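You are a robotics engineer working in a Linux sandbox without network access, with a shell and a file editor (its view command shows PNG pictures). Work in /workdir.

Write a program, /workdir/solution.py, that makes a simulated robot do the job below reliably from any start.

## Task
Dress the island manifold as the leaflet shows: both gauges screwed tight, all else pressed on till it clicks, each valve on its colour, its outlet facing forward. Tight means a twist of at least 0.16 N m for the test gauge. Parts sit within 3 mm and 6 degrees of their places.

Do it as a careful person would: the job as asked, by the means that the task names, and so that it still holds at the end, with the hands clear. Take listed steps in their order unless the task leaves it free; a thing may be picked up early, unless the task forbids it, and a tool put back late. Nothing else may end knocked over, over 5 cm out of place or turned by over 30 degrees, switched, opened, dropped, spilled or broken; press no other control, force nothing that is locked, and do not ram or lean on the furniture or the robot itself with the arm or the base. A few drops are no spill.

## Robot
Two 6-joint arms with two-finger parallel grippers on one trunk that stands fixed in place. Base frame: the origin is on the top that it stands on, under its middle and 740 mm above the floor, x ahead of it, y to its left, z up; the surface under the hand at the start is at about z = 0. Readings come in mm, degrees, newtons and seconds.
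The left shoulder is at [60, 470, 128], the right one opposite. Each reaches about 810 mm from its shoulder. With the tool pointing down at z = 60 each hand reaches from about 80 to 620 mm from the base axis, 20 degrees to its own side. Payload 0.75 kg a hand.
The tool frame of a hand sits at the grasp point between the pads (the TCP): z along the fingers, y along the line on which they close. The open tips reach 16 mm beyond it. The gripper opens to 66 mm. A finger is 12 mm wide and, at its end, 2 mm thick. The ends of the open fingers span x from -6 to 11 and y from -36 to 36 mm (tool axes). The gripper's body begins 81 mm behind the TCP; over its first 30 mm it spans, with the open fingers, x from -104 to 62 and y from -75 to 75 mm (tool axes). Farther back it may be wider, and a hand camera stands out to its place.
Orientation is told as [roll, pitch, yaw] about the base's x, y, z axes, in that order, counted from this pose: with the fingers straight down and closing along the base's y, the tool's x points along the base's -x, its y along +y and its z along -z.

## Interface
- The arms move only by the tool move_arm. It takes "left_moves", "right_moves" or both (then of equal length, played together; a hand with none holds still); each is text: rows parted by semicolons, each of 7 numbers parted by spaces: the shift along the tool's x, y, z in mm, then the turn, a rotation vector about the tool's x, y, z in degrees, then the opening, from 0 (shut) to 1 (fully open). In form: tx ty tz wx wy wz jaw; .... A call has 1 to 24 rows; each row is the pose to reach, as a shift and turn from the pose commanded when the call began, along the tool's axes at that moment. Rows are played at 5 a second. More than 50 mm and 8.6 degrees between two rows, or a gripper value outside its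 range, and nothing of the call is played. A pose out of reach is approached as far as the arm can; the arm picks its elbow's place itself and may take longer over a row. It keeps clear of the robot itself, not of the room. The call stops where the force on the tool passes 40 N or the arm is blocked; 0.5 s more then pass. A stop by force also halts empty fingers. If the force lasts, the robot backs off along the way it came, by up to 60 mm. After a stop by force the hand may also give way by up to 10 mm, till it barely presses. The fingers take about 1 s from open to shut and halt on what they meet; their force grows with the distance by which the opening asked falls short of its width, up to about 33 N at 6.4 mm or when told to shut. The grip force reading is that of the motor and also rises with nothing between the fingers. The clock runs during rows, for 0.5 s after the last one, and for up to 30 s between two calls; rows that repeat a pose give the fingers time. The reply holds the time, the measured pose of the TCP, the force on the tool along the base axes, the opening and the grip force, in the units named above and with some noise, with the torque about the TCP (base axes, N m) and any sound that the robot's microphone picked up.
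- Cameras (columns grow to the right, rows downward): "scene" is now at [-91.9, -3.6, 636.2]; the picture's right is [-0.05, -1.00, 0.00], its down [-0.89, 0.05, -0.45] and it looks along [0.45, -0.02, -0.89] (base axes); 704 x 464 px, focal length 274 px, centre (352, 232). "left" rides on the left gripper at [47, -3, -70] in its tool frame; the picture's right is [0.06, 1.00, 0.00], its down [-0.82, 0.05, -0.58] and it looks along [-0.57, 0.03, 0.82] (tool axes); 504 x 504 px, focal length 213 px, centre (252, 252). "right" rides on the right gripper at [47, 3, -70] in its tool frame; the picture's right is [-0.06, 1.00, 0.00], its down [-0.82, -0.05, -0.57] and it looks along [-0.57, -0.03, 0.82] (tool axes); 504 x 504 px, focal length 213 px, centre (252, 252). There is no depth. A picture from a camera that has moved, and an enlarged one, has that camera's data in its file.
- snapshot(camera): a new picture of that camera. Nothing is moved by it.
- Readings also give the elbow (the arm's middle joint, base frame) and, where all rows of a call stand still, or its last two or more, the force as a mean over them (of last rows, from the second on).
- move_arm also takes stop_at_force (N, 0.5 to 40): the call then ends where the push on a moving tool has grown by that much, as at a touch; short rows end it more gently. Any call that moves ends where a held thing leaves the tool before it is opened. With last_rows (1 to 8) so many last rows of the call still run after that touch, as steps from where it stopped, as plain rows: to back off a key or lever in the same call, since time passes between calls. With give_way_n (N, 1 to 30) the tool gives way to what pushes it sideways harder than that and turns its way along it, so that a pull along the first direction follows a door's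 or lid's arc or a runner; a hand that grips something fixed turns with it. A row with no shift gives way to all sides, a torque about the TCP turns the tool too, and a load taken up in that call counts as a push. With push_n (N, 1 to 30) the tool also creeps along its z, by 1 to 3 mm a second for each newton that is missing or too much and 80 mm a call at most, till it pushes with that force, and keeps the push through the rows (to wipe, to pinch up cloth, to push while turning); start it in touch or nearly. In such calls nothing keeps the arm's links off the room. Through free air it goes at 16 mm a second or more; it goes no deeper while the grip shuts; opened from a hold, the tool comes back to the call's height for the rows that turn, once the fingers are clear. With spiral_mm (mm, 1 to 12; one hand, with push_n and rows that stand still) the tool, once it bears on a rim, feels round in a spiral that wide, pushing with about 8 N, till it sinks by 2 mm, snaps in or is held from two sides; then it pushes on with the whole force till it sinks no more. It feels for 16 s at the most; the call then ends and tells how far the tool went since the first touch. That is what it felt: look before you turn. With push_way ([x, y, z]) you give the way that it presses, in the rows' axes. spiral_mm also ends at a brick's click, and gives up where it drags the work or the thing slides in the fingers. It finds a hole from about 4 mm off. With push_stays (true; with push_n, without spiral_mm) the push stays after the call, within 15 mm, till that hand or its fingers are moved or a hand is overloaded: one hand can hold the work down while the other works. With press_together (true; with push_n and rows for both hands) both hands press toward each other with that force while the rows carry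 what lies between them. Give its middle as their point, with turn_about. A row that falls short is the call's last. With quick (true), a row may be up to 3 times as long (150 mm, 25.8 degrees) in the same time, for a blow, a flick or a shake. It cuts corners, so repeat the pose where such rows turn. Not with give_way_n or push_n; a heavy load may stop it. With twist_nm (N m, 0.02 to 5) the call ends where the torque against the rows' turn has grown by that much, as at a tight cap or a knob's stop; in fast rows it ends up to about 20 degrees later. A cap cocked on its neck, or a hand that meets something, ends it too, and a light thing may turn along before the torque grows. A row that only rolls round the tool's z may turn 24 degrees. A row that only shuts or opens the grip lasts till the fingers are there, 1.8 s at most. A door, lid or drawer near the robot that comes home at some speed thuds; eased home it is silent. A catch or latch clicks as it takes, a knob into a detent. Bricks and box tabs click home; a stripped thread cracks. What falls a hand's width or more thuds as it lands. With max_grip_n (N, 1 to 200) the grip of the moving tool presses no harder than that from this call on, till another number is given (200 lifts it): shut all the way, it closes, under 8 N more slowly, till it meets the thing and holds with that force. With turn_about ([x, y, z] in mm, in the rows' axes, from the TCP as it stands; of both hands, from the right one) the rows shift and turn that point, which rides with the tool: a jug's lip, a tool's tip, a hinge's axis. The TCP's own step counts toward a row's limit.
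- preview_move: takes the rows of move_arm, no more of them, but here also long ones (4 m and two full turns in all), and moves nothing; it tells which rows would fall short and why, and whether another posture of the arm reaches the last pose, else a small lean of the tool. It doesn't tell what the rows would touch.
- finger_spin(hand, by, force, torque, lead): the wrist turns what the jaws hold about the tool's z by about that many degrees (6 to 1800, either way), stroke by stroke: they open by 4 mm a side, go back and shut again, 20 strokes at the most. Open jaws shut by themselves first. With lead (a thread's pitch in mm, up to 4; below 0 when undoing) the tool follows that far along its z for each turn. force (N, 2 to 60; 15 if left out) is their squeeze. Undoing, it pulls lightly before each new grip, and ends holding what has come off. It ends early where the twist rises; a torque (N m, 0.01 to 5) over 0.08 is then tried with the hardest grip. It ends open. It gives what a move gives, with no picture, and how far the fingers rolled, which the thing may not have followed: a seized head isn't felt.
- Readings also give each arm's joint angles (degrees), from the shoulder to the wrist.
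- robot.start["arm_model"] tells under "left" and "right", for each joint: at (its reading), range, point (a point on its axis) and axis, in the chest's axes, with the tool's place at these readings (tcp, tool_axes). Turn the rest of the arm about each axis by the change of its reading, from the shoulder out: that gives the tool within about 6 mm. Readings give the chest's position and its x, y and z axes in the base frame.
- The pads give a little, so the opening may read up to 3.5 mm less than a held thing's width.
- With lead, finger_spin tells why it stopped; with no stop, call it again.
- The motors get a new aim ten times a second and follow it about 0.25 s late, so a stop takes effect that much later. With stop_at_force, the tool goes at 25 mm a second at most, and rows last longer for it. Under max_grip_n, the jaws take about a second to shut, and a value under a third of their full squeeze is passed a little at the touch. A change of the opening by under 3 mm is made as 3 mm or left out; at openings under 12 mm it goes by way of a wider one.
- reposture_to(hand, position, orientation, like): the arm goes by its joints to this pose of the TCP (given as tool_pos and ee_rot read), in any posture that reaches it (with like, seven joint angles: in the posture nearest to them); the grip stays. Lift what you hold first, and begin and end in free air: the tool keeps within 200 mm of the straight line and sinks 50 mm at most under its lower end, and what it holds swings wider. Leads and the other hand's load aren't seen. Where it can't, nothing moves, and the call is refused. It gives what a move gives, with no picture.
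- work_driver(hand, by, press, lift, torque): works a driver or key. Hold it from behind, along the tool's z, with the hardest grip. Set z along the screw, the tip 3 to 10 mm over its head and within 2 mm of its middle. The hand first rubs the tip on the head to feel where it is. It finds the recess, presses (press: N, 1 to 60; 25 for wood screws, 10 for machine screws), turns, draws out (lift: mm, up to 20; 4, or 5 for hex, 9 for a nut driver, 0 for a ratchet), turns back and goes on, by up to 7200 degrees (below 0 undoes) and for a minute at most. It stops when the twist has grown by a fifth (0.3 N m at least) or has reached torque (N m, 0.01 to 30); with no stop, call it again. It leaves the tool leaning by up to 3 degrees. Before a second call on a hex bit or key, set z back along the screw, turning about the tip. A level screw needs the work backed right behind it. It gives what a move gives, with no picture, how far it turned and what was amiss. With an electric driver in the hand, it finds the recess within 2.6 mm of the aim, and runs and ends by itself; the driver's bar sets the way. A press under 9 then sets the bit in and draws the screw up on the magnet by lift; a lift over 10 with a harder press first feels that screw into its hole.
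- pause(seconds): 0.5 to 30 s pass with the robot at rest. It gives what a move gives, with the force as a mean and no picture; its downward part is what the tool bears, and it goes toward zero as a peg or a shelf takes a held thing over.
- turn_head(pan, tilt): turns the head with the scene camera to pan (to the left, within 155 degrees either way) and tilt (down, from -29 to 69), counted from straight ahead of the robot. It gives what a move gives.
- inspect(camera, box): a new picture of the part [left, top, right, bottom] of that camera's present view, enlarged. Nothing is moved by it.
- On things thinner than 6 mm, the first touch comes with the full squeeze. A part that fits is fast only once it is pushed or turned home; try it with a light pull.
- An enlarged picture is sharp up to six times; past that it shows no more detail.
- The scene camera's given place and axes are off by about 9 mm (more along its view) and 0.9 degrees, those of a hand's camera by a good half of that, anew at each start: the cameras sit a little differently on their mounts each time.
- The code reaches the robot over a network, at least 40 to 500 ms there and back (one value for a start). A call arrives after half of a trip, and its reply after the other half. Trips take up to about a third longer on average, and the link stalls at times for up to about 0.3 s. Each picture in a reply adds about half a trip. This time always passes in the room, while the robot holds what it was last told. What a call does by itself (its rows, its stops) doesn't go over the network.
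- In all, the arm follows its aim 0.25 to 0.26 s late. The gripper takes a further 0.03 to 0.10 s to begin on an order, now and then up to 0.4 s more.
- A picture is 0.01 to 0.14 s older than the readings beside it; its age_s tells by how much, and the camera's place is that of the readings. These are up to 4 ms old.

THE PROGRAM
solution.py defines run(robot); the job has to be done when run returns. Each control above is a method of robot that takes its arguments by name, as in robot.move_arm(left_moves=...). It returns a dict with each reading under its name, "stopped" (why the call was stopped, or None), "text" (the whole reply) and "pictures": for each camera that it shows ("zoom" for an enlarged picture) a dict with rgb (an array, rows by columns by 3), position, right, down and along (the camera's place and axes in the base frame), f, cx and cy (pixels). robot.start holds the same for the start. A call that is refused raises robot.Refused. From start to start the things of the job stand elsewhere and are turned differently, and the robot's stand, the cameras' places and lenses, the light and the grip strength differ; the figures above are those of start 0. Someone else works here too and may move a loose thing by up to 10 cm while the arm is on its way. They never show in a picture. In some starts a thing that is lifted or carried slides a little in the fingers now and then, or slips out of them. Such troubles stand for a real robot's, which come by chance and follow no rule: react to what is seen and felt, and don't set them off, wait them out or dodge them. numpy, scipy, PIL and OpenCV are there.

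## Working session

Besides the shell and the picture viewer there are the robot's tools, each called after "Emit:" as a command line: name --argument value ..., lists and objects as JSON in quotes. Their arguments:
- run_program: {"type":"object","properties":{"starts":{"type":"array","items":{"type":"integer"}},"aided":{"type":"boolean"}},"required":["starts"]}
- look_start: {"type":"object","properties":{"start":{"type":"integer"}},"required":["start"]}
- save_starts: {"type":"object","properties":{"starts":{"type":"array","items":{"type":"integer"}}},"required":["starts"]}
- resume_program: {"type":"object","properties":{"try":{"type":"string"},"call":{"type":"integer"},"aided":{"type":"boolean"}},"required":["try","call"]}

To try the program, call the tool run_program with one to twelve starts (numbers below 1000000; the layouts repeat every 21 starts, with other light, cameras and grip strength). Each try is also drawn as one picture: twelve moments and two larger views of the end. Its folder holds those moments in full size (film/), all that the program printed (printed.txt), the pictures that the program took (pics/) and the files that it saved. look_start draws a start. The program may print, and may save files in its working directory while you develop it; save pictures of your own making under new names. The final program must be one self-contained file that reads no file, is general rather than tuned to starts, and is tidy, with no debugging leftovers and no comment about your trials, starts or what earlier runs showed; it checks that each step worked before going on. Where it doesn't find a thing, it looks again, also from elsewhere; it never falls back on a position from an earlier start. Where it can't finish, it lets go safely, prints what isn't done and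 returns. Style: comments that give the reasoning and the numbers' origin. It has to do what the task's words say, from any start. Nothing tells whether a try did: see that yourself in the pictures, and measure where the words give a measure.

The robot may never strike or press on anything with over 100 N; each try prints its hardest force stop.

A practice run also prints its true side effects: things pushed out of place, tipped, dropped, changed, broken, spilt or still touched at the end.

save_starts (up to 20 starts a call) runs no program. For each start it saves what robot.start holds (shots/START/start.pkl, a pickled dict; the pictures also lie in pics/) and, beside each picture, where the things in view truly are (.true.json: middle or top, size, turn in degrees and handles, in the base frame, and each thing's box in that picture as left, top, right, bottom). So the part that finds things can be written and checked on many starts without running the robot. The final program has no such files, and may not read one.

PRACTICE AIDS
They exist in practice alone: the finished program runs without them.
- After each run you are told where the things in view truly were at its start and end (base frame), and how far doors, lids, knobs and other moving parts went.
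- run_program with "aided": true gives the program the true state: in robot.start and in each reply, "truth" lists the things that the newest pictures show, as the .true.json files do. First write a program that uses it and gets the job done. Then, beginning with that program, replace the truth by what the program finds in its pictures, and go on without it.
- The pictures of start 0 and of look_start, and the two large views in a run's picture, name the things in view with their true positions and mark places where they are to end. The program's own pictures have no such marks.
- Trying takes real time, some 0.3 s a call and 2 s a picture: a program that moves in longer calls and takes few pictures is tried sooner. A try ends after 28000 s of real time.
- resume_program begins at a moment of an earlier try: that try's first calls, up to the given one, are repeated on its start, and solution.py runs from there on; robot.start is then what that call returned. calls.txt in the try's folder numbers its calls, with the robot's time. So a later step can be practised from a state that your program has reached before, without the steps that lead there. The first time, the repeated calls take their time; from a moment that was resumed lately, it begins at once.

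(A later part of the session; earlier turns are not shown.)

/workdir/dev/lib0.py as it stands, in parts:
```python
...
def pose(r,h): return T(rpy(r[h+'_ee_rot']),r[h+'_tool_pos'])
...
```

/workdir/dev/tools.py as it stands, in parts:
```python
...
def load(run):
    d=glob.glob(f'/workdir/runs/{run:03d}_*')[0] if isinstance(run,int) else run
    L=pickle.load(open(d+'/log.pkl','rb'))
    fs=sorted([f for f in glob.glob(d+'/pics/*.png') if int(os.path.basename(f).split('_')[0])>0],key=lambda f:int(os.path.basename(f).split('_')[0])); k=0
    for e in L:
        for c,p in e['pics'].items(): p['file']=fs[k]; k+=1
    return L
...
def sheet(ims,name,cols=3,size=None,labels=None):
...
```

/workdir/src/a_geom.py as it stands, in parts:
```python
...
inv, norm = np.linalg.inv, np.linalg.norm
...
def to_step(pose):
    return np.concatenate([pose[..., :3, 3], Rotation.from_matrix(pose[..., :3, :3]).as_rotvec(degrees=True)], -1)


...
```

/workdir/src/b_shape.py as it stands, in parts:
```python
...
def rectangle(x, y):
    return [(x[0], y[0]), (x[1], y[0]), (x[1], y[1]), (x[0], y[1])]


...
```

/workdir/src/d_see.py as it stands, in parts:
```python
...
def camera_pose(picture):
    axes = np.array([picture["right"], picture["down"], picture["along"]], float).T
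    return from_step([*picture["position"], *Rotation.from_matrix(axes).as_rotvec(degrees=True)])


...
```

```bash
cd /workdir; cat dev/lib0.py dev/lib1.py dev/mk.py; cat solution.py | tail -60
```

```text
import numpy as np, pickle, time
from scipy.spatial.transform import Rotation as Rot
rad=np.radians; deg=np.degrees
def rx(a): c,s=np.cos(rad(a)),np.sin(rad(a)); return np.array([[1,0,0],[0,c,-s],[0,s,c]])
def ry(a): c,s=np.cos(rad(a)),np.sin(rad(a)); return np.array([[c,0,s],[0,1,0],[-s,0,c]])
def rz(a): c,s=np.cos(rad(a)),np.sin(rad(a)); return np.array([[c,-s,0],[s,c,0],[0,0,1]])
DOWN=np.diag([-1.,1,-1])
M=np.array([[0,0,1.],[0,1,0],[-1,0,0]])
def T(R=None,p=(0,0,0)):
    t=np.eye(4); t[:3,3]=p
    if R is not None: t[:3,:3]=R
    return t
def inv(t): return T(t[:3,:3].T,-t[:3,:3].T@t[:3,3])
def rv(R): return deg(Rot.from_matrix(R).as_rotvec())
def ex(v): return Rot.from_rotvec(rad(np.asarray(v,float))).as_matrix()
def rpy(a): return rz(a[2])@ry(a[1])@rx(a[0])@DOWN
def to_rpy(R): return Rot.from_matrix(R@DOWN).as_euler('xyz',degrees=True)
SG={'left':-1,'right':1}
SH={'left':np.array([60,470,128.]),'right':np.array([60,-470,128.])}
LO=np.array([-175,-104,2,-175,-105,-175.]); HI=np.array([175,70,178,175,126,175.])
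def fk(h,q):
    s=SG[h]; R=rz(s*q[0])@ry(q[1]); e=SH[h]+R@[60,0,300]
    R=R@ry(q[2]-90); w=e+R@[300,0,0]
    R=R@rx(s*q[3])@ry(q[4])@rx(s*q[5])@M
    return T(R,w+200*R[:,2])
def ik(h,t):
    s=SG[h]; R=t[:3,:3]; w=t[:3,3]-200*R[:,2]-SH[h]
    q1=deg(np.arctan2(w[1],w[0])); r=np.hypot(w[0],w[1]); d=np.hypot(r,w[2]); a=np.hypot(60,300)
    if d>a+300-1e-6: return None
    up=deg(np.arctan2(w[2],r))+deg(np.arccos((a*a+d*d-9e4)/(2*a*d)))
    q2=90-up-deg(np.arctan2(60,300))
    q3=180-deg(np.arccos((a*a+9e4-d*d)/(2*a*300)))+deg(np.arctan2(60,300))
    W=(rz(q1)@ry(q2+q3-90)).T@R@M.T
    q5=deg(np.arccos(np.clip(W[0,0],-1,1))); q4=deg(np.arctan2(W[1,0],-W[2,0])); q6=deg(np.arctan2(W[0,1],W[0,2]))
    return np.array([s*q1,q2,q3,s*q4,q5,s*q6])
def q6(r,h): q=r[h+'_joint angles']; return np.array([q[0],q[1],q[3],q[4],q[5],q[6]])
def pose(r,h): return T(rpy(r[h+'_ee_rot']),r[h+'_tool_pos'])
def campose(p): return T(np.array([p['right'],p['down'],p['along']]).T,p['position'])
class Bot:
    def __init__(s,robot):
        s.r=robot; s.last=robot.start; s.log=[]; s.n=0
        s.cmd={h:pose(robot.start,h) for h in SG}; s.jaw={h:1. for h in SG}
    def call(s,name,tag='',**k):
        r=getattr(s.r,name)(**k); s.n+=1
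        if 'time' in r: s.last=r
        e={a:b for a,b in r.items() if a!='pictures'}
        e['pics']={c:{a:b for a,b in p.items() if a!='rgb'} for c,p in r.get('pictures',{}).items()}
        e.update(n=s.n,name=name,args=k,tag=tag,cmd={h:s.cmd[h].copy() for h in SG},state={a:b for a,b in s.last.items() if a not in('pictures','truth','text')})
        s.log.append(e); return r
    def save(s): pickle.dump(s.log,open('log.pkl','wb'))
    def rep(s,h,t):
        q=ik(h,t); s.call('reposture_to',hand=h,position=[float(x) for x in t[:3,3]],orientation=[float(x) for x in to_rpy(t[:3,:3])],like=[float(x) for x in (q[0],q[1],0,*q[2:])]); s.cmd[h]=t.copy()
    def move(s,h,t=None,jaw=None,step=30,hold=0,tag="",**k):
        if t is None: t=s.cmd[h]
        if jaw is not None: s.jaw[h]=jaw
        d=inv(s.cmd[h])@t; w=rv(d[:3,:3]); n=int(max(1,np.ceil(np.linalg.norm(d[:3,3])/step),np.ceil(np.linalg.norm(w)/8)))
        rows=[' '.join('%.3f'%x for x in (*(d[:3,3]*min(1,i/n)),*(w*min(1,i/n)),s.jaw[h])) for i in range(1,n+1+hold)]
        s.cmd[h]=t.copy()
        return s.call("move_arm",tag=tag,**{h+'_moves':';'.join(rows)},**k)
def look_pose(target,dist,yaw,tilt=0,roll=0):
    R=rz(yaw)@ry(-tilt)@rx(roll)@DOWN
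    cam=np.asarray(target)-dist*(R@[-0.57,0,0.82])
    return T(R,cam-R@[47,0,-70])
CAL={'left':np.array([1.34,.31,-.16,-3.43,.02,1.17]),'right':np.array([1.18,.5,-.56,-1.93,.27,-.18])}
TM=T(rz(-.06),(318.28,10.8,0))
def man(x,y,z): return (TM@[x,y,z,1])[:3]
def readp(h,t): return fk(h,ik(h,t)-CAL[h])
def truep(h,t): return fk(h,ik(h,t)+CAL[h])
def down(p,yaw=0,tilt=0): return T(rz(yaw)@ry(-tilt)@DOWN,p)
def up(t,dz,dx=0,dy=0): t=t.copy(); t[:3,3]+=(dx,dy,dz); return t
class B1(Bot):
    def now(s,h): return truep(h,pose(s.last,h))
    def sync(s,h): s.cmd[h]=pose(s.last,h)
    def far(s,h,t): s.rep(h,readp(h,t)); s.off=getattr(s,'off',{}); s.off[h]=np.zeros(6)
    def go(s,h,t,n=0,**k):
        q=ik(h,t)-CAL[h]
        r=s.move(h,fk(h,q+s.off[h]),**k)
        for i in range(n):
            e=q-ik(h,pose(s.last,h)); s.off[h]=s.off[h]+e
            B=np.array([.5,-1.6,-1.4,.6,1,1])
            s.move(h,fk(h,q+s.off[h]+B),hold=1); r=s.move(h,fk(h,q+s.off[h]),hold=1)
        if r['stopped']: s.sync(h)
        return r
    def say(s,h,tag,ref=None):
        r=s.last; t=s.now(h)
        x=[l for l in r['text'].split('\n') if not l.startswith(('left','right','chest','head','time'))]
        print(s.n,tag,'t%.0f'%r['time'],np.round(t[:3,3]-(0 if ref is None else ref[:3,3]),1),np.round(rv(t[:3,:3]@(DOWN if ref is None else ref[:3,:3]).T),1),'F',r[h+'_force'],'gap',r[h+'_finger_gap'],r[h+'_gripper_force'],x)
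    def snap(s,h,tag): s.call('snapshot',camera=h,tag=tag)
    def zoom(s,p,tag,half=40):
        c=s.r.start['pictures']['scene']; v=(np.asarray(p)-c['position'])@np.array([c['right'],c['down'],c['along']]).T
        u,w=c['cx']+c['f']*v[0]/v[2],c['cy']+c['f']*v[1]/v[2]
        s.call('inspect',camera='scene',box=[int(u-1.5*half),int(w-half),int(u+1.5*half),int(w+half)],tag=tag)
    def pick(s,h,t,tag,lift=80,open_=.8,**k):
        s.far(h,up(t,100)); s.go(h,up(t,40),jaw=open_,n=2); s.snap(h,tag+'_pre'); s.go(h,t,step=15,hold=1); s.say(h,tag+' at',t)
        s.move(h,jaw=0,hold=2,**k); s.say(h,tag+' shut',t); s.go(h,up(t,lift),step=15); s.say(h,tag+' up',t); s.snap(h,tag+'_held')
def frame(z,x,p):
    z=np.array(z,float); z/=np.linalg.norm(z); x=np.array(x,float); x-=z*(x@z); x/=np.linalg.norm(x); return T(np.array([x,np.cross(z,x),z]).T,p)
def along(t,d): return t@T(None,(0,0,d))
def press(b,h,t,tag,n=14,lim=33):
    for k in range(n):
        r=b.go(h,up(t,4-4*k),hold=1); b.say(h,'down',t)
        if r[h+'_force'][2]>lim or r['stopped'] or 'heard' in r['text']: break
    b.snap(h,tag+'_in'); b.zoom(t[:3,3],tag+'_in')
def release(b,h,t,tag,jaw=.6):
    q=ik(h,pose(b.last,h)); b.move(h,fk(h,q+b.off[h]),hold=1)
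    b.move(h,jaw=jaw,hold=2); b.say(h,'open',t); b.go(h,up(t,50)); b.snap(h,tag+'_done'); b.zoom(t[:3,3],tag+'_done')
K=np.array([5,6.5,6.5,1.5,1.35,1.])
def jac(h,q):
    p=fk(h,q)[:3,3]; return np.array([(fk(h,q+e*1e-3)[:3,3]-p)/rad(1e-3)/1000 for e in np.eye(6)])
def force(b,h,t,F,tag):
    t=t.copy(); t[2,3]=b.now(h)[2,3]; q=ik(h,t)-CAL[h]
    r=b.move(h,fk(h,q+b.off[h]+jac(h,q)@[0,0,-F]/K),step=3,hold=2); b.say(h,tag+' F%d'%F,t)
    if r['stopped']: b.sync(h)
    return 'heard' in r['text'] or r['stopped']
def where(b,cam,name,near,tag='where'):
    r=b.call('snapshot',camera=cam,tag=tag)
    c=min([np.array(t['centre'],float) for t in r['truth'] if t['name']==name],key=lambda c:np.linalg.norm(c[:2]-near[:2])); print('  truth',name,c); return c
import sys; from tools import *
run,call,f=int(sys.argv[1]),int(sys.argv[2]),sys.argv[3]
L=load(run); e=L[call-1]; assert e['n']==call
import pickle; c=pickle.load(open('../shots/1/start.pkl','rb'))['pictures']['scene']
s=open('lib0.py').read()+open('lib1.py').read()+"RES=%r\nSCENE=%r\n"%({h:e['cmd'][h].tolist() for h in e['cmd']},{k:(np.asarray(v).tolist()) for k,v in c.items() if k in('position','right','down','along','f','cx','cy')})+'''
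def resumed(robot):
    b=B1(robot); b.off={}
    robot.start['pictures']={'scene':SCENE}
    for h in SG:
        b.cmd[h]=np.array(RES[h]); b.off[h]=ik(h,b.cmd[h])-ik(h,pose(robot.start,h)); b.jaw[h]=0 if robot.start[h+'_gripper_force']>5 else robot.start[h+'_finger_gap']/66
    return b
'''+open(f).read()
open('../solution.py','w').write(s)
        if r['stopped']: s.sync(h)
        return r
    def say(s,h,tag,ref=None):
        r=s.last; t=s.now(h)
        x=[l for l in r['text'].split('\n') if not l.startswith(('left','right','chest','head','time'))]
        print(s.n,tag,'t%.0f'%r['time'],np.round(t[:3,3]-(0 if ref is None else ref[:3,3]),1),np.round(rv(t[:3,:3]@(DOWN if ref is None else ref[:3,:3]).T),1),'F',r[h+'_force'],'gap',r[h+'_finger_gap'],r[h+'_gripper_force'],x)
    def snap(s,h,tag): s.call('snapshot',camera=h,tag=tag)
    def zoom(s,p,tag,half=40):
        c=s.r.start['pictures']['scene']; v=(np.asarray(p)-c['position'])@np.array([c['right'],c['down'],c['along']]).T
        u,w=c['cx']+c['f']*v[0]/v[2],c['cy']+c['f']*v[1]/v[2]
        s.call('inspect',camera='scene',box=[int(u-1.5*half),int(w-half),int(u+1.5*half),int(w+half)],tag=tag)
    def pick(s,h,t,tag,lift=80,open_=.8,**k):
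        s.far(h,up(t,100)); s.go(h,up(t,40),jaw=open_,n=2); s.snap(h,tag+'_pre'); s.go(h,t,step=15,hold=1); s.say(h,tag+' at',t)
        s.move(h,jaw=0,hold=2,**k); s.say(h,tag+' shut',t); s.go(h,up(t,lift),step=15); s.say(h,tag+' up',t); s.snap(h,tag+'_held')
def frame(z,x,p):
    z=np.array(z,float); z/=np.linalg.norm(z); x=np.array(x,float); x-=z*(x@z); x/=np.linalg.norm(x); return T(np.array([x,np.cross(z,x),z]).T,p)
def along(t,d): return t@T(None,(0,0,d))
def press(b,h,t,tag,n=14,lim=33):
    for k in range(n):
        r=b.go(h,up(t,4-4*k),hold=1); b.say(h,'down',t)
        if r[h+'_force'][2]>lim or r['stopped'] or 'heard' in r['text']: break
    b.snap(h,tag+'_in'); b.zoom(t[:3,3],tag+'_in')
def release(b,h,t,tag,jaw=.6):
    q=ik(h,pose(b.last,h)); b.move(h,fk(h,q+b.off[h]),hold=1)
    b.move(h,jaw=jaw,hold=2); b.say(h,'open',t); b.go(h,up(t,50)); b.snap(h,tag+'_done'); b.zoom(t[:3,3],tag+'_done')
K=np.array([5,6.5,6.5,1.5,1.35,1.])
def jac(h,q):
    p=fk(h,q)[:3,3]; return np.array([(fk(h,q+e*1e-3)[:3,3]-p)/rad(1e-3)/1000 for e in np.eye(6)])
def force(b,h,t,F,tag):
    t=t.copy(); t[2,3]=b.now(h)[2,3]; q=ik(h,t)-CAL[h]
    r=b.move(h,fk(h,q+b.off[h]+jac(h,q)@[0,0,-F]/K),step=3,hold=2); b.say(h,tag+' F%d'%F,t)
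    if r['stopped']: b.sync(h)
    return 'heard' in r['text'] or r['stopped']
def where(b,cam,name,near,tag='where'):
    r=b.call('snapshot',camera=cam,tag=tag)
    c=min([np.array(t['centre'],float) for t in r['truth'] if t['name']==name],key=lambda c:np.linalg.norm(c[:2]-near[:2])); print('  truth',name,c); return c
RES={'left': [[0.9543232397078658, -0.2960695349767701, -0.040124613544836533, 277.9397007849195], [-0.2975950588969683, -0.9538691492838133, -0.03963365949145172, 99.17567733123767], [-0.026539311852293253, 0.04976420905845437, -0.9984083275009245, 113.68845605389949], [0.0, 0.0, 0.0, 1.0]], 'right': [[-0.20429401054922935, -0.9785755057692554, -0.02557218727752897, 172.647680811207], [-0.9786739245451765, 0.20360196687985788, 0.027268819152931816, -20.94315615636815], [-0.021478050867185603, 0.0305976893097976, -0.999300993064576, 144.34449986119333], [0.0, 0.0, 0.0, 1.0]]}
SCENE={'position': [-86.2, -8.3, 641.7], 'right': [-0.1114, -0.9938, 0.0], 'down': [-0.8525, 0.0956, -0.5139], 'along': [0.5107, -0.0573, -0.8579], 'f': 352.5, 'cx': 352.0, 'cy': 232.0}

def resumed(robot):
    b=B1(robot); b.off={}
    robot.start['pictures']={'scene':SCENE}
    for h in SG:
        b.cmd[h]=np.array(RES[h]); b.off[h]=ik(h,b.cmd[h])-ik(h,pose(robot.start,h)); b.jaw[h]=0 if robot.start[h+'_gripper_force']>5 else robot.start[h+'_finger_gap']/66
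    return b
def roll(b,h,a,dz=0,step=24,**k):
    n=int(np.ceil(abs(a)/step))
    r=b.call('move_arm',**{h+'_moves':';'.join('0 0 %f 0 0 %f %f'%(dz*i/n,a*i/n,b.jaw[h]) for i in range(1,n+1))},**k); b.cmd[h]=b.cmd[h]@T(rz(a),(0,0,dz)); return r
def run(robot):
    b=resumed(robot); h='left'; t=down(man(-42,90,72+42),-50)
    def rep(tag):
        r=b.last; s=b.call('snapshot',camera=h); g=[x for x in s['truth'] if 'gauge' in x['name'] and x['centre'][1]>0]
        print(tag,'t%.0f'%r['time'],(b.now(h)[:3,3]-t[:3,3]).round(1),r[h+'_joint angles'][6],'F',r[h+'_force'],'T',r[h+'_wrist_torque'][2],r[h+'_finger_gap'],[(x['centre'],x['yaw']) for x in g],[l for l in r['text'].split('\n') if l.startswith(('stop','heard'))])
    try:
        b.move(h,jaw=0,hold=1); rep('shut'); n=0
        for k in range(20):
            r=roll(b,h,15,step=5); rep('fine')
            n+=r[h+'_wrist_torque'][2]>.3
            if n>3: break
    finally: b.save()
```

View /workdir/start0/pics/000_scene.png

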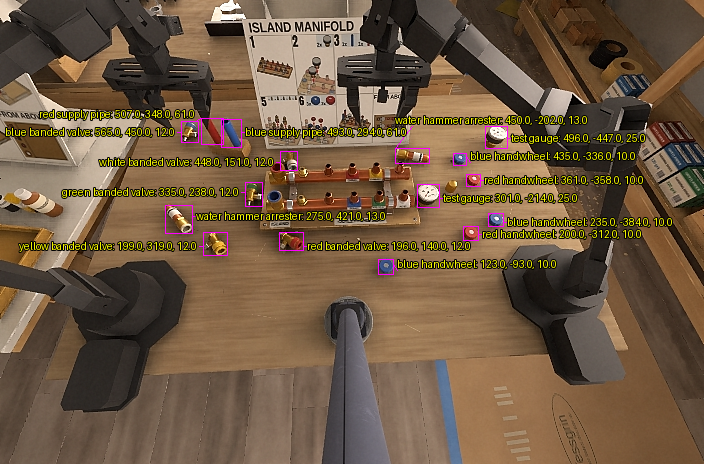

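```bash
cd /workdir; export OMP_NUM_THREADS=1 OPENBLAS_NUM_THREADS=1; ls shots/3 shots/3/pics; python3 - <<'E'
import json,glob,numpy as np, pickle
import cv2
print(open(glob.glob('shots/3/pics/*scene.true.json')[0]).read()[:900])
col={'blue':(255,80,0),'red':(0,0,255),'green':(0,160,0),'yellow':(0,200,220),'white':(150,150,150)}
ims=[]
for s in range(20):
    th={}
    for f in glob.glob(f'shots/{s}/pics/*.true.json'):
        d=json.load(open(f))
        d=d if isinstance(d,list) else d.get('things',d)
        for t in d: th[(t['name'],tuple(np.round(t['centre'])))]=t
    im=np.full((330,480,3),255,np.uint8)
    P=lambda x,y:(int(240-y*.4),int(310-x*.4))
    cv2.rectangle(im,P(320-89,210),P(320+89,-190),(100,150,200),1)
    for y in (470,-470): cv2.circle(im,P(60,y),40,(0,0,0),1)
    cv2.circle(im,P(0,0),18,(0,0,0),1)
    for (n,_),t in th.items():
        c=t['centre']; k=[v for a,v in col.items() if a in n]; k=k[0] if k else (0,100,150)
        if 'valve' in n or 'arrester' in n:
            a=np.radians(t['yaw']); L=32 if 'valve' in n else 46
            cv2.line(im,P(c[0]-L*np.cos(a),c[1]-L*np.sin(a)),P(c[0]+L*np.cos(a),c[1]+L*np.sin(a)),k,8)
        else: cv2.circle(im,P(*c[:2]),10 if 'gauge' in n else (7 if 'wheel' in n else 4),k,-1 if 'gauge' not in n else 2)
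    cv2.putText(im,str(s),(5,20),0,.7,(0,0,0),2); cv2.rectangle(im,(0,0),(479,329),(0,0,0),1)
    ims.append(im)
cv2.imwrite('pics/layouts.png',np.vstack([np.hstack(ims[i:i+4]) for i in range(0,20,4)]))
E
```

```text
shots/3:
pics
start.pkl

shots/3/pics:
000_left.json
000_left.png
000_left.true.json
000_right.json
000_right.png
000_right.true.json
000_scene.json
000_scene.png
000_scene.true.json
{"time_s": 0.0, "things": [{"name": "red banded valve", "centre": [418.0, 249.0, 12.0], "size": [27.0, 42.0, 64.0], "yaw": 94.0, "tilt": 93, "foot_top_z": [-6.0, 30.0], "box": [242, 214, 263, 236]}, {"name": "red handwheel", "centre": [190.0, 103.0, 10.0], "size": [34.0, 34.0, 19.0], "yaw": 92.0, "tilt": 0, "foot_top_z": [0.0, 19.0], "box": [295, 303, 312, 321]}, {"name": "yellow banded valve", "centre": [507.0, 236.0, 12.0], "size": [27.0, 42.0, 64.0], "yaw": 133.0, "tilt": 93, "foot_top_z": [-6.0, 30.0], "box": [253, 189, 277, 205]}, {"name": "red handwheel", "centre": [103.0, 49.0, 10.0], "size": [34.0, 34.0, 19.0], "yaw": -103.0, "tilt": 0, "foot_top_z": [0.0, 19.0], "box": [319, 346, 337, 366]}, {"name": "blue banded valve", "centre": [146.0, 273.0, 12.0], "size": [27.0, 42.0, 64.0], "yaw": 97.0, "tilt": 93, "foot_top_z": [-6.0, 30.0], "box": [203, 318, 230, 350]}, {"name": "blue ha
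```

View /workdir/pics/layouts.png

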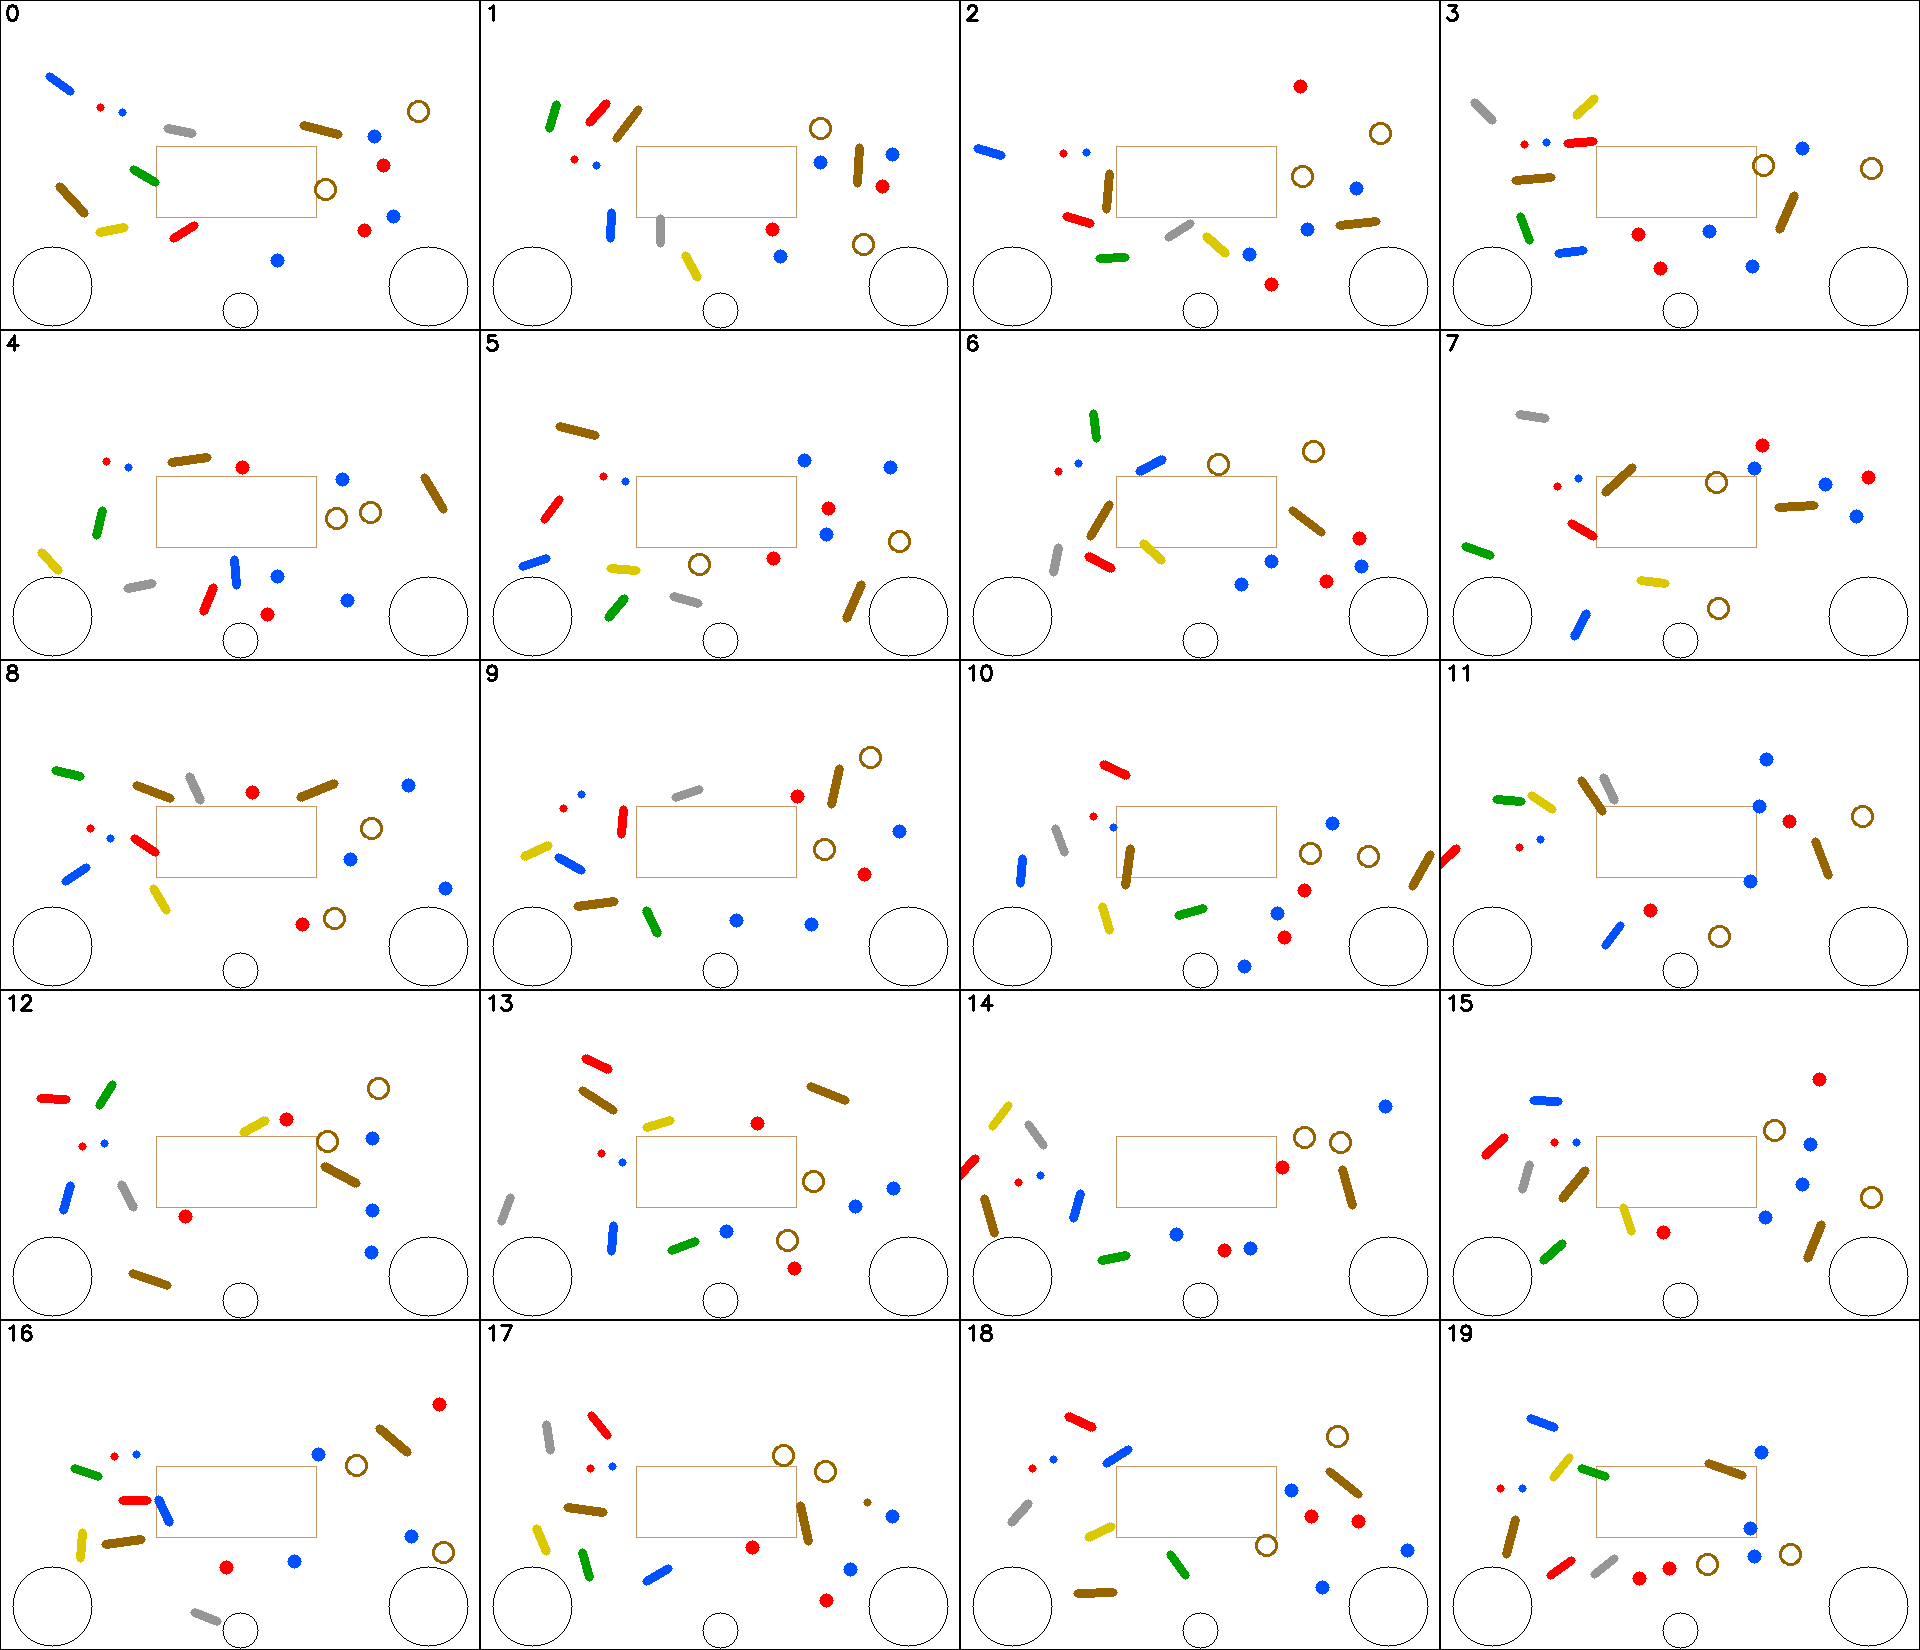

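```bash
cd /workdir/dev; export OMP_NUM_THREADS=1 OPENBLAS_NUM_THREADS=1; python3 - <<'E'
from eng import *
import pickle,glob,json
L=load(6)
k=0
for e in L:
    for c,p in e['pics'].items():
        if c in('left','right') and k<8:
            t=lib0.pose(e['state'],c); cam=camera_pose(p); k+=1
            print(c,(inv(t)@cam)[:3,3],to_step(inv(t)@cam)[3:],'yaw',e['state'][c+'_ee_rot'])
for s in range(4):
    r=pickle.load(open(f'../shots/{s}/start.pkl','rb'))
    for c in('left','right'):
        t=lib0.pose(r,c); cam=camera_pose(r['pictures'][c]); print(s,c,to_step(inv(t)@cam))
for e in L:
    for p in e['pics'].values():
        if p['f']>400: print({k:v for k,v in p.items()},e['args']); break
    else: continue
    break
seen=set()
for run in (5,6,9,12,14):
  for e in load(run):
    for t in e.get('truth',[]) or []:
        if t['name'] in('leaflet','drilled pipe block','brass stop end') and t['name'] not in seen: seen.add(t['name']); print(t)
print([e['text'] for e in load(9) if e.get('stopped')][:1])
E
ls ../runs/018_start1; cat ../runs/018_start1/calls.txt | tail -3 | cut -c1-200
```

```text
left [ 47.65  -3.27 -69.75] [-28.09 -26.4   83.6 ] yaw [0.5, 0.7, -0.1]
left [ 47.67  -3.42 -69.66] [-28.18 -26.39  83.63] yaw [0.3, 0.8, -0.1]
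left [ 47.65  -3.27 -69.75] [-28.07 -26.42  83.6 ] yaw [0.5, 0.7, -0.1]
left [ 47.67  -3.32 -69.66] [-28.16 -26.4   83.63] yaw [0.3, 0.8, -0.1]
left [ 47.65  -3.39 -69.75] [-28.13 -26.35  83.64] yaw [0.4, 0.7, -0.1]
left [ 47.55  -3.3  -69.65] [-28.14 -26.37  83.65] yaw [0.4, 0.7, -0.1]
right [ 46.37   1.6  -68.76] [-26.96 -28.45  90.14] yaw [-0.1, 0.8, -0.1]
right [ 46.45   1.6  -68.74] [-26.95 -28.48  90.13] yaw [-0.1, 0.7, -0.1]
0 left [ 46.95  -2.67 -69.76 -28.15 -26.47  83.63]
0 right [ 47.4    3.66 -69.37 -26.95 -28.46  90.24]
1 left [ 47.67  -3.3  -69.67 -28.13 -26.46  83.58]
1 right [ 46.35   1.62 -68.84 -26.89 -28.49  90.12]
2 left [ 47.5   -2.87 -69.82 -28.05 -26.51  83.63]
2 right [ 47.29   1.68 -69.12 -26.8  -28.7   90.27]
3 left [ 47.51  -3.29 -69.91 -28.15 -26.39  83.53]
3 right [ 46.12   1.92 -69.23 -26.93 -28.44  90.16]
{'position': array([208.4, 276. , 172.5]), 'right': array([ 0.89, -0.45,  0.02]), 'down': array([-0.44, -0.86,  0.26]), 'along': array([-0.1 , -0.24, -0.97]), 'f': 670.6, 'cx': 252.0, 'cy': 431.5, 'age_s': 0.04, 'file': '/workdir/runs/006_start1/pics/034_zoom.png'} {'camera': 'left', 'box': [172, 115, 332, 275]}
['time: 96.6\nleft_tool_pos: [275.0, 101.1, 108.4]\nleft_ee_rot: [-3.0, 0.1, -48.9]\nleft_force: [0.5, -1.0, 3.6]\nleft_mean force: [0.61, -1.12, 3.59]\nleft_wrist_torque: [0.16, 0.14, -0.01]\nleft_finger_gap: 0.0\nleft_gripper_force: 24.3\nleft_joint angles: [58.4, 16.1, 0.0, 91.8, 3.1, 71.8, 8.5]\nleft_elbow: [134.1, 351.0, 400.0]\nright_tool_pos: [297.9, -300.6, 244.5]\nright_ee_rot: [1.2, 1.9, -1.0]\nright_force: [1.8, 2.0, 1.2]\nright_mean force: [2.55, 1.66, 1.1]\nright_wrist_torque: [-0.07, 0.03, 0.02]\nright_finger_gap: 66.0\nright_gripper_force: 0.0\nright_joint angles: [34.0, -12.1, 0.0, 100.2, 2.1, 92.8, 35.1]\nright_elbow: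 [56.1, -473.1, 434.1]\nchest position: [-0.1, -0.0, 127.9]\nchest axes: [[1.0, 0.0, 0.0], [0.0, 1.0, 0.0], [0.0, 0.0, 1.0]]\nhead pan, tilt: [-6.4, 59.1]\nfingers rolled: 0.0\nstrokes: 0\nstopped: the jaws are shut, and hold nothing']
calls.txt
film
film.png
log.pkl
pics
printed.txt
solution.py
104 129.4 s snapshot
105 130.9 s move_arm
106 131.1 s snapshot
```

```bash
cd /workdir/dev; export OMP_NUM_THREADS=1 OPENBLAS_NUM_THREADS=1; python3 - <<'E'
from eng import *
import pickle,glob,json
for run in (5,12):
  L=load(run)
  for e in L:
    for c,p in e['pics'].items():
        if c=='left':
            t=lib0.pose(e['state'],c); cam=camera_pose(p)
            print(c,(inv(t)@cam)[:3,3],'rot',e['state'][c+'_ee_rot'])
E
grep -h -i -A0 "leaflet" ../shots/*/pics/*.true.json | head -c 600; python3 - <<'E'
import json,glob
for f in glob.glob('/workdir/shots/*/pics/*.true.json')+glob.glob('/workdir/start0/pics/*.true.json'):
    for t in json.load(open(f))['things']:
        if t['name'] in('leaflet','drilled pipe block','brass stop end'): print(f[8:],t)
E
```

```text
left [ 47.03  -3.38 -70.03] rot [-7.3, 5.1, -51.1]
left [ 47.    -2.85 -69.61] rot [-18.6, -8.6, -93.7]
left [ 47.71  -3.16 -69.7 ] rot [7.8, 16.6, 29.1]
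left [ 46.75  -2.56 -69.84] rot [15.4, 1.3, -142.0]
left [ 47.06  -3.66 -70.23] rot [20.2, 3.1, -26.8]
left [ 47.36  -2.24 -70.13] rot [8.2, 23.0, 155.1]
left [ 47.58  -3.62 -69.94] rot [-9.5, 18.3, 22.6]
left [ 47.87  -2.76 -70.02] rot [-13.5, -8.1, 33.6]
left [ 47.55  -3.27 -69.87] rot [8.8, 17.1, 55.0]
left [ 47.1   -3.1  -69.85] rot [14.2, 19.4, -68.8]
left [ 47.76  -3.17 -69.68] rot [2.3, 21.3, 28.4]
left [ 47.89  -2.44 -69.6 ] rot [-2.6, 24.4, 81.9]
left [ 47.62  -2.69 -69.9 ] rot [-12.6, 7.3, 48.4]
left [ 47.37  -3.12 -70.07] rot [12.2, 7.6, -14.2]
left [ 47.5   -3.27 -70.11] rot [5.6, -5.8, -6.9]
left [ 46.89  -3.28 -69.79] rot [-11.7, -4.3, -63.7]
left [ 47.76  -2.58 -69.68] rot [-5.8, 13.1, 63.1]
left [ 46.76  -2.11 -69.98] rot [13.7, 21.4, -171.9]
left [ 46.67  -2.28 -70.12] rot [1.9, 18.5, -154.0]
left [ 46.85  -2.58 -69.79] rot [6.1, 3.7, -125.6]
left [ 47.54  -2.66 -69.77] rot [-5.6, 25.6, 81.5]
left [ 46.66  -2.51 -69.9 ] rot [12.2, 17.3, 176.5]
left [ 46.93  -3.28 -69.95] rot [-3.5, 0.1, -68.8]
left [ 46.95  -3.12 -70.03] rot [-3.0, 2.4, -69.2]
left [ 47.06  -3.23 -69.75] rot [-3.2, 0.1, -48.5]
left [ 47.04  -3.32 -69.79] rot [-3.2, -0.2, -48.5]
left [ 47.34  -3.48 -70.  ] rot [-2.6, 1.5, -28.3]
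left [ 47.34  -3.4  -69.9 ] rot [-2.6, 1.5, -28.2]
left [ 47.46  -3.4  -69.82] rot [-2.6, 1.6, -28.2]
left [ 47.08  -3.31 -69.9 ] rot [-2.6, -0.7, -65.9]
left [ 47.45  -3.51 -70.48] rot [-3.2, 0.4, -66.4]
left [ 47.07  -3.19 -69.65] rot [9.2, -46.8, -87.6]
left [ 47.28  -3.06 -69.34] rot [9.1, -46.5, -87.6]
left [ 47.23  -3.19 -69.93] rot [9.0, -46.6, -87.9]
/shots/17/pics/000_scene.true.json {'name': 'brass stop end', 'centre': [318.0, -368.0, 16.0], 'size': [27.0, 27.0, 32.0], 'yaw': -137.0, 'tilt': 0, 'foot_top_z': [0.0, 32.0], 'box': [486, 194, 501, 210]}
/shots/17/pics/000_right.true.json {'name': 'brass stop end', 'centre': [318.0, -368.0, 16.0], 'size': [27.0, 27.0, 32.0], 'yaw': -137.0, 'tilt': 0, 'foot_top_z': [0.0, 32.0], 'box': [0, 165, 32, 189]}
/shots/17/pics/000_left.true.json {'name': 'brass stop end', 'centre': [318.0, -368.0, 16.0], 'size': [27.0, 27.0, 32.0], 'yaw': -137.0, 'tilt': 0, 'foot_top_z': [0.0, 32.0]}
```

```bash
cd /workdir/dev; export OMP_NUM_THREADS=1 OPENBLAS_NUM_THREADS=1; python3 - <<'E'
from tools import *
sheet([f'../shots/{s}/pics/000_scene.png' for s in (3,7,12,16)],'a',2)
E
```

```text
(no output)
```

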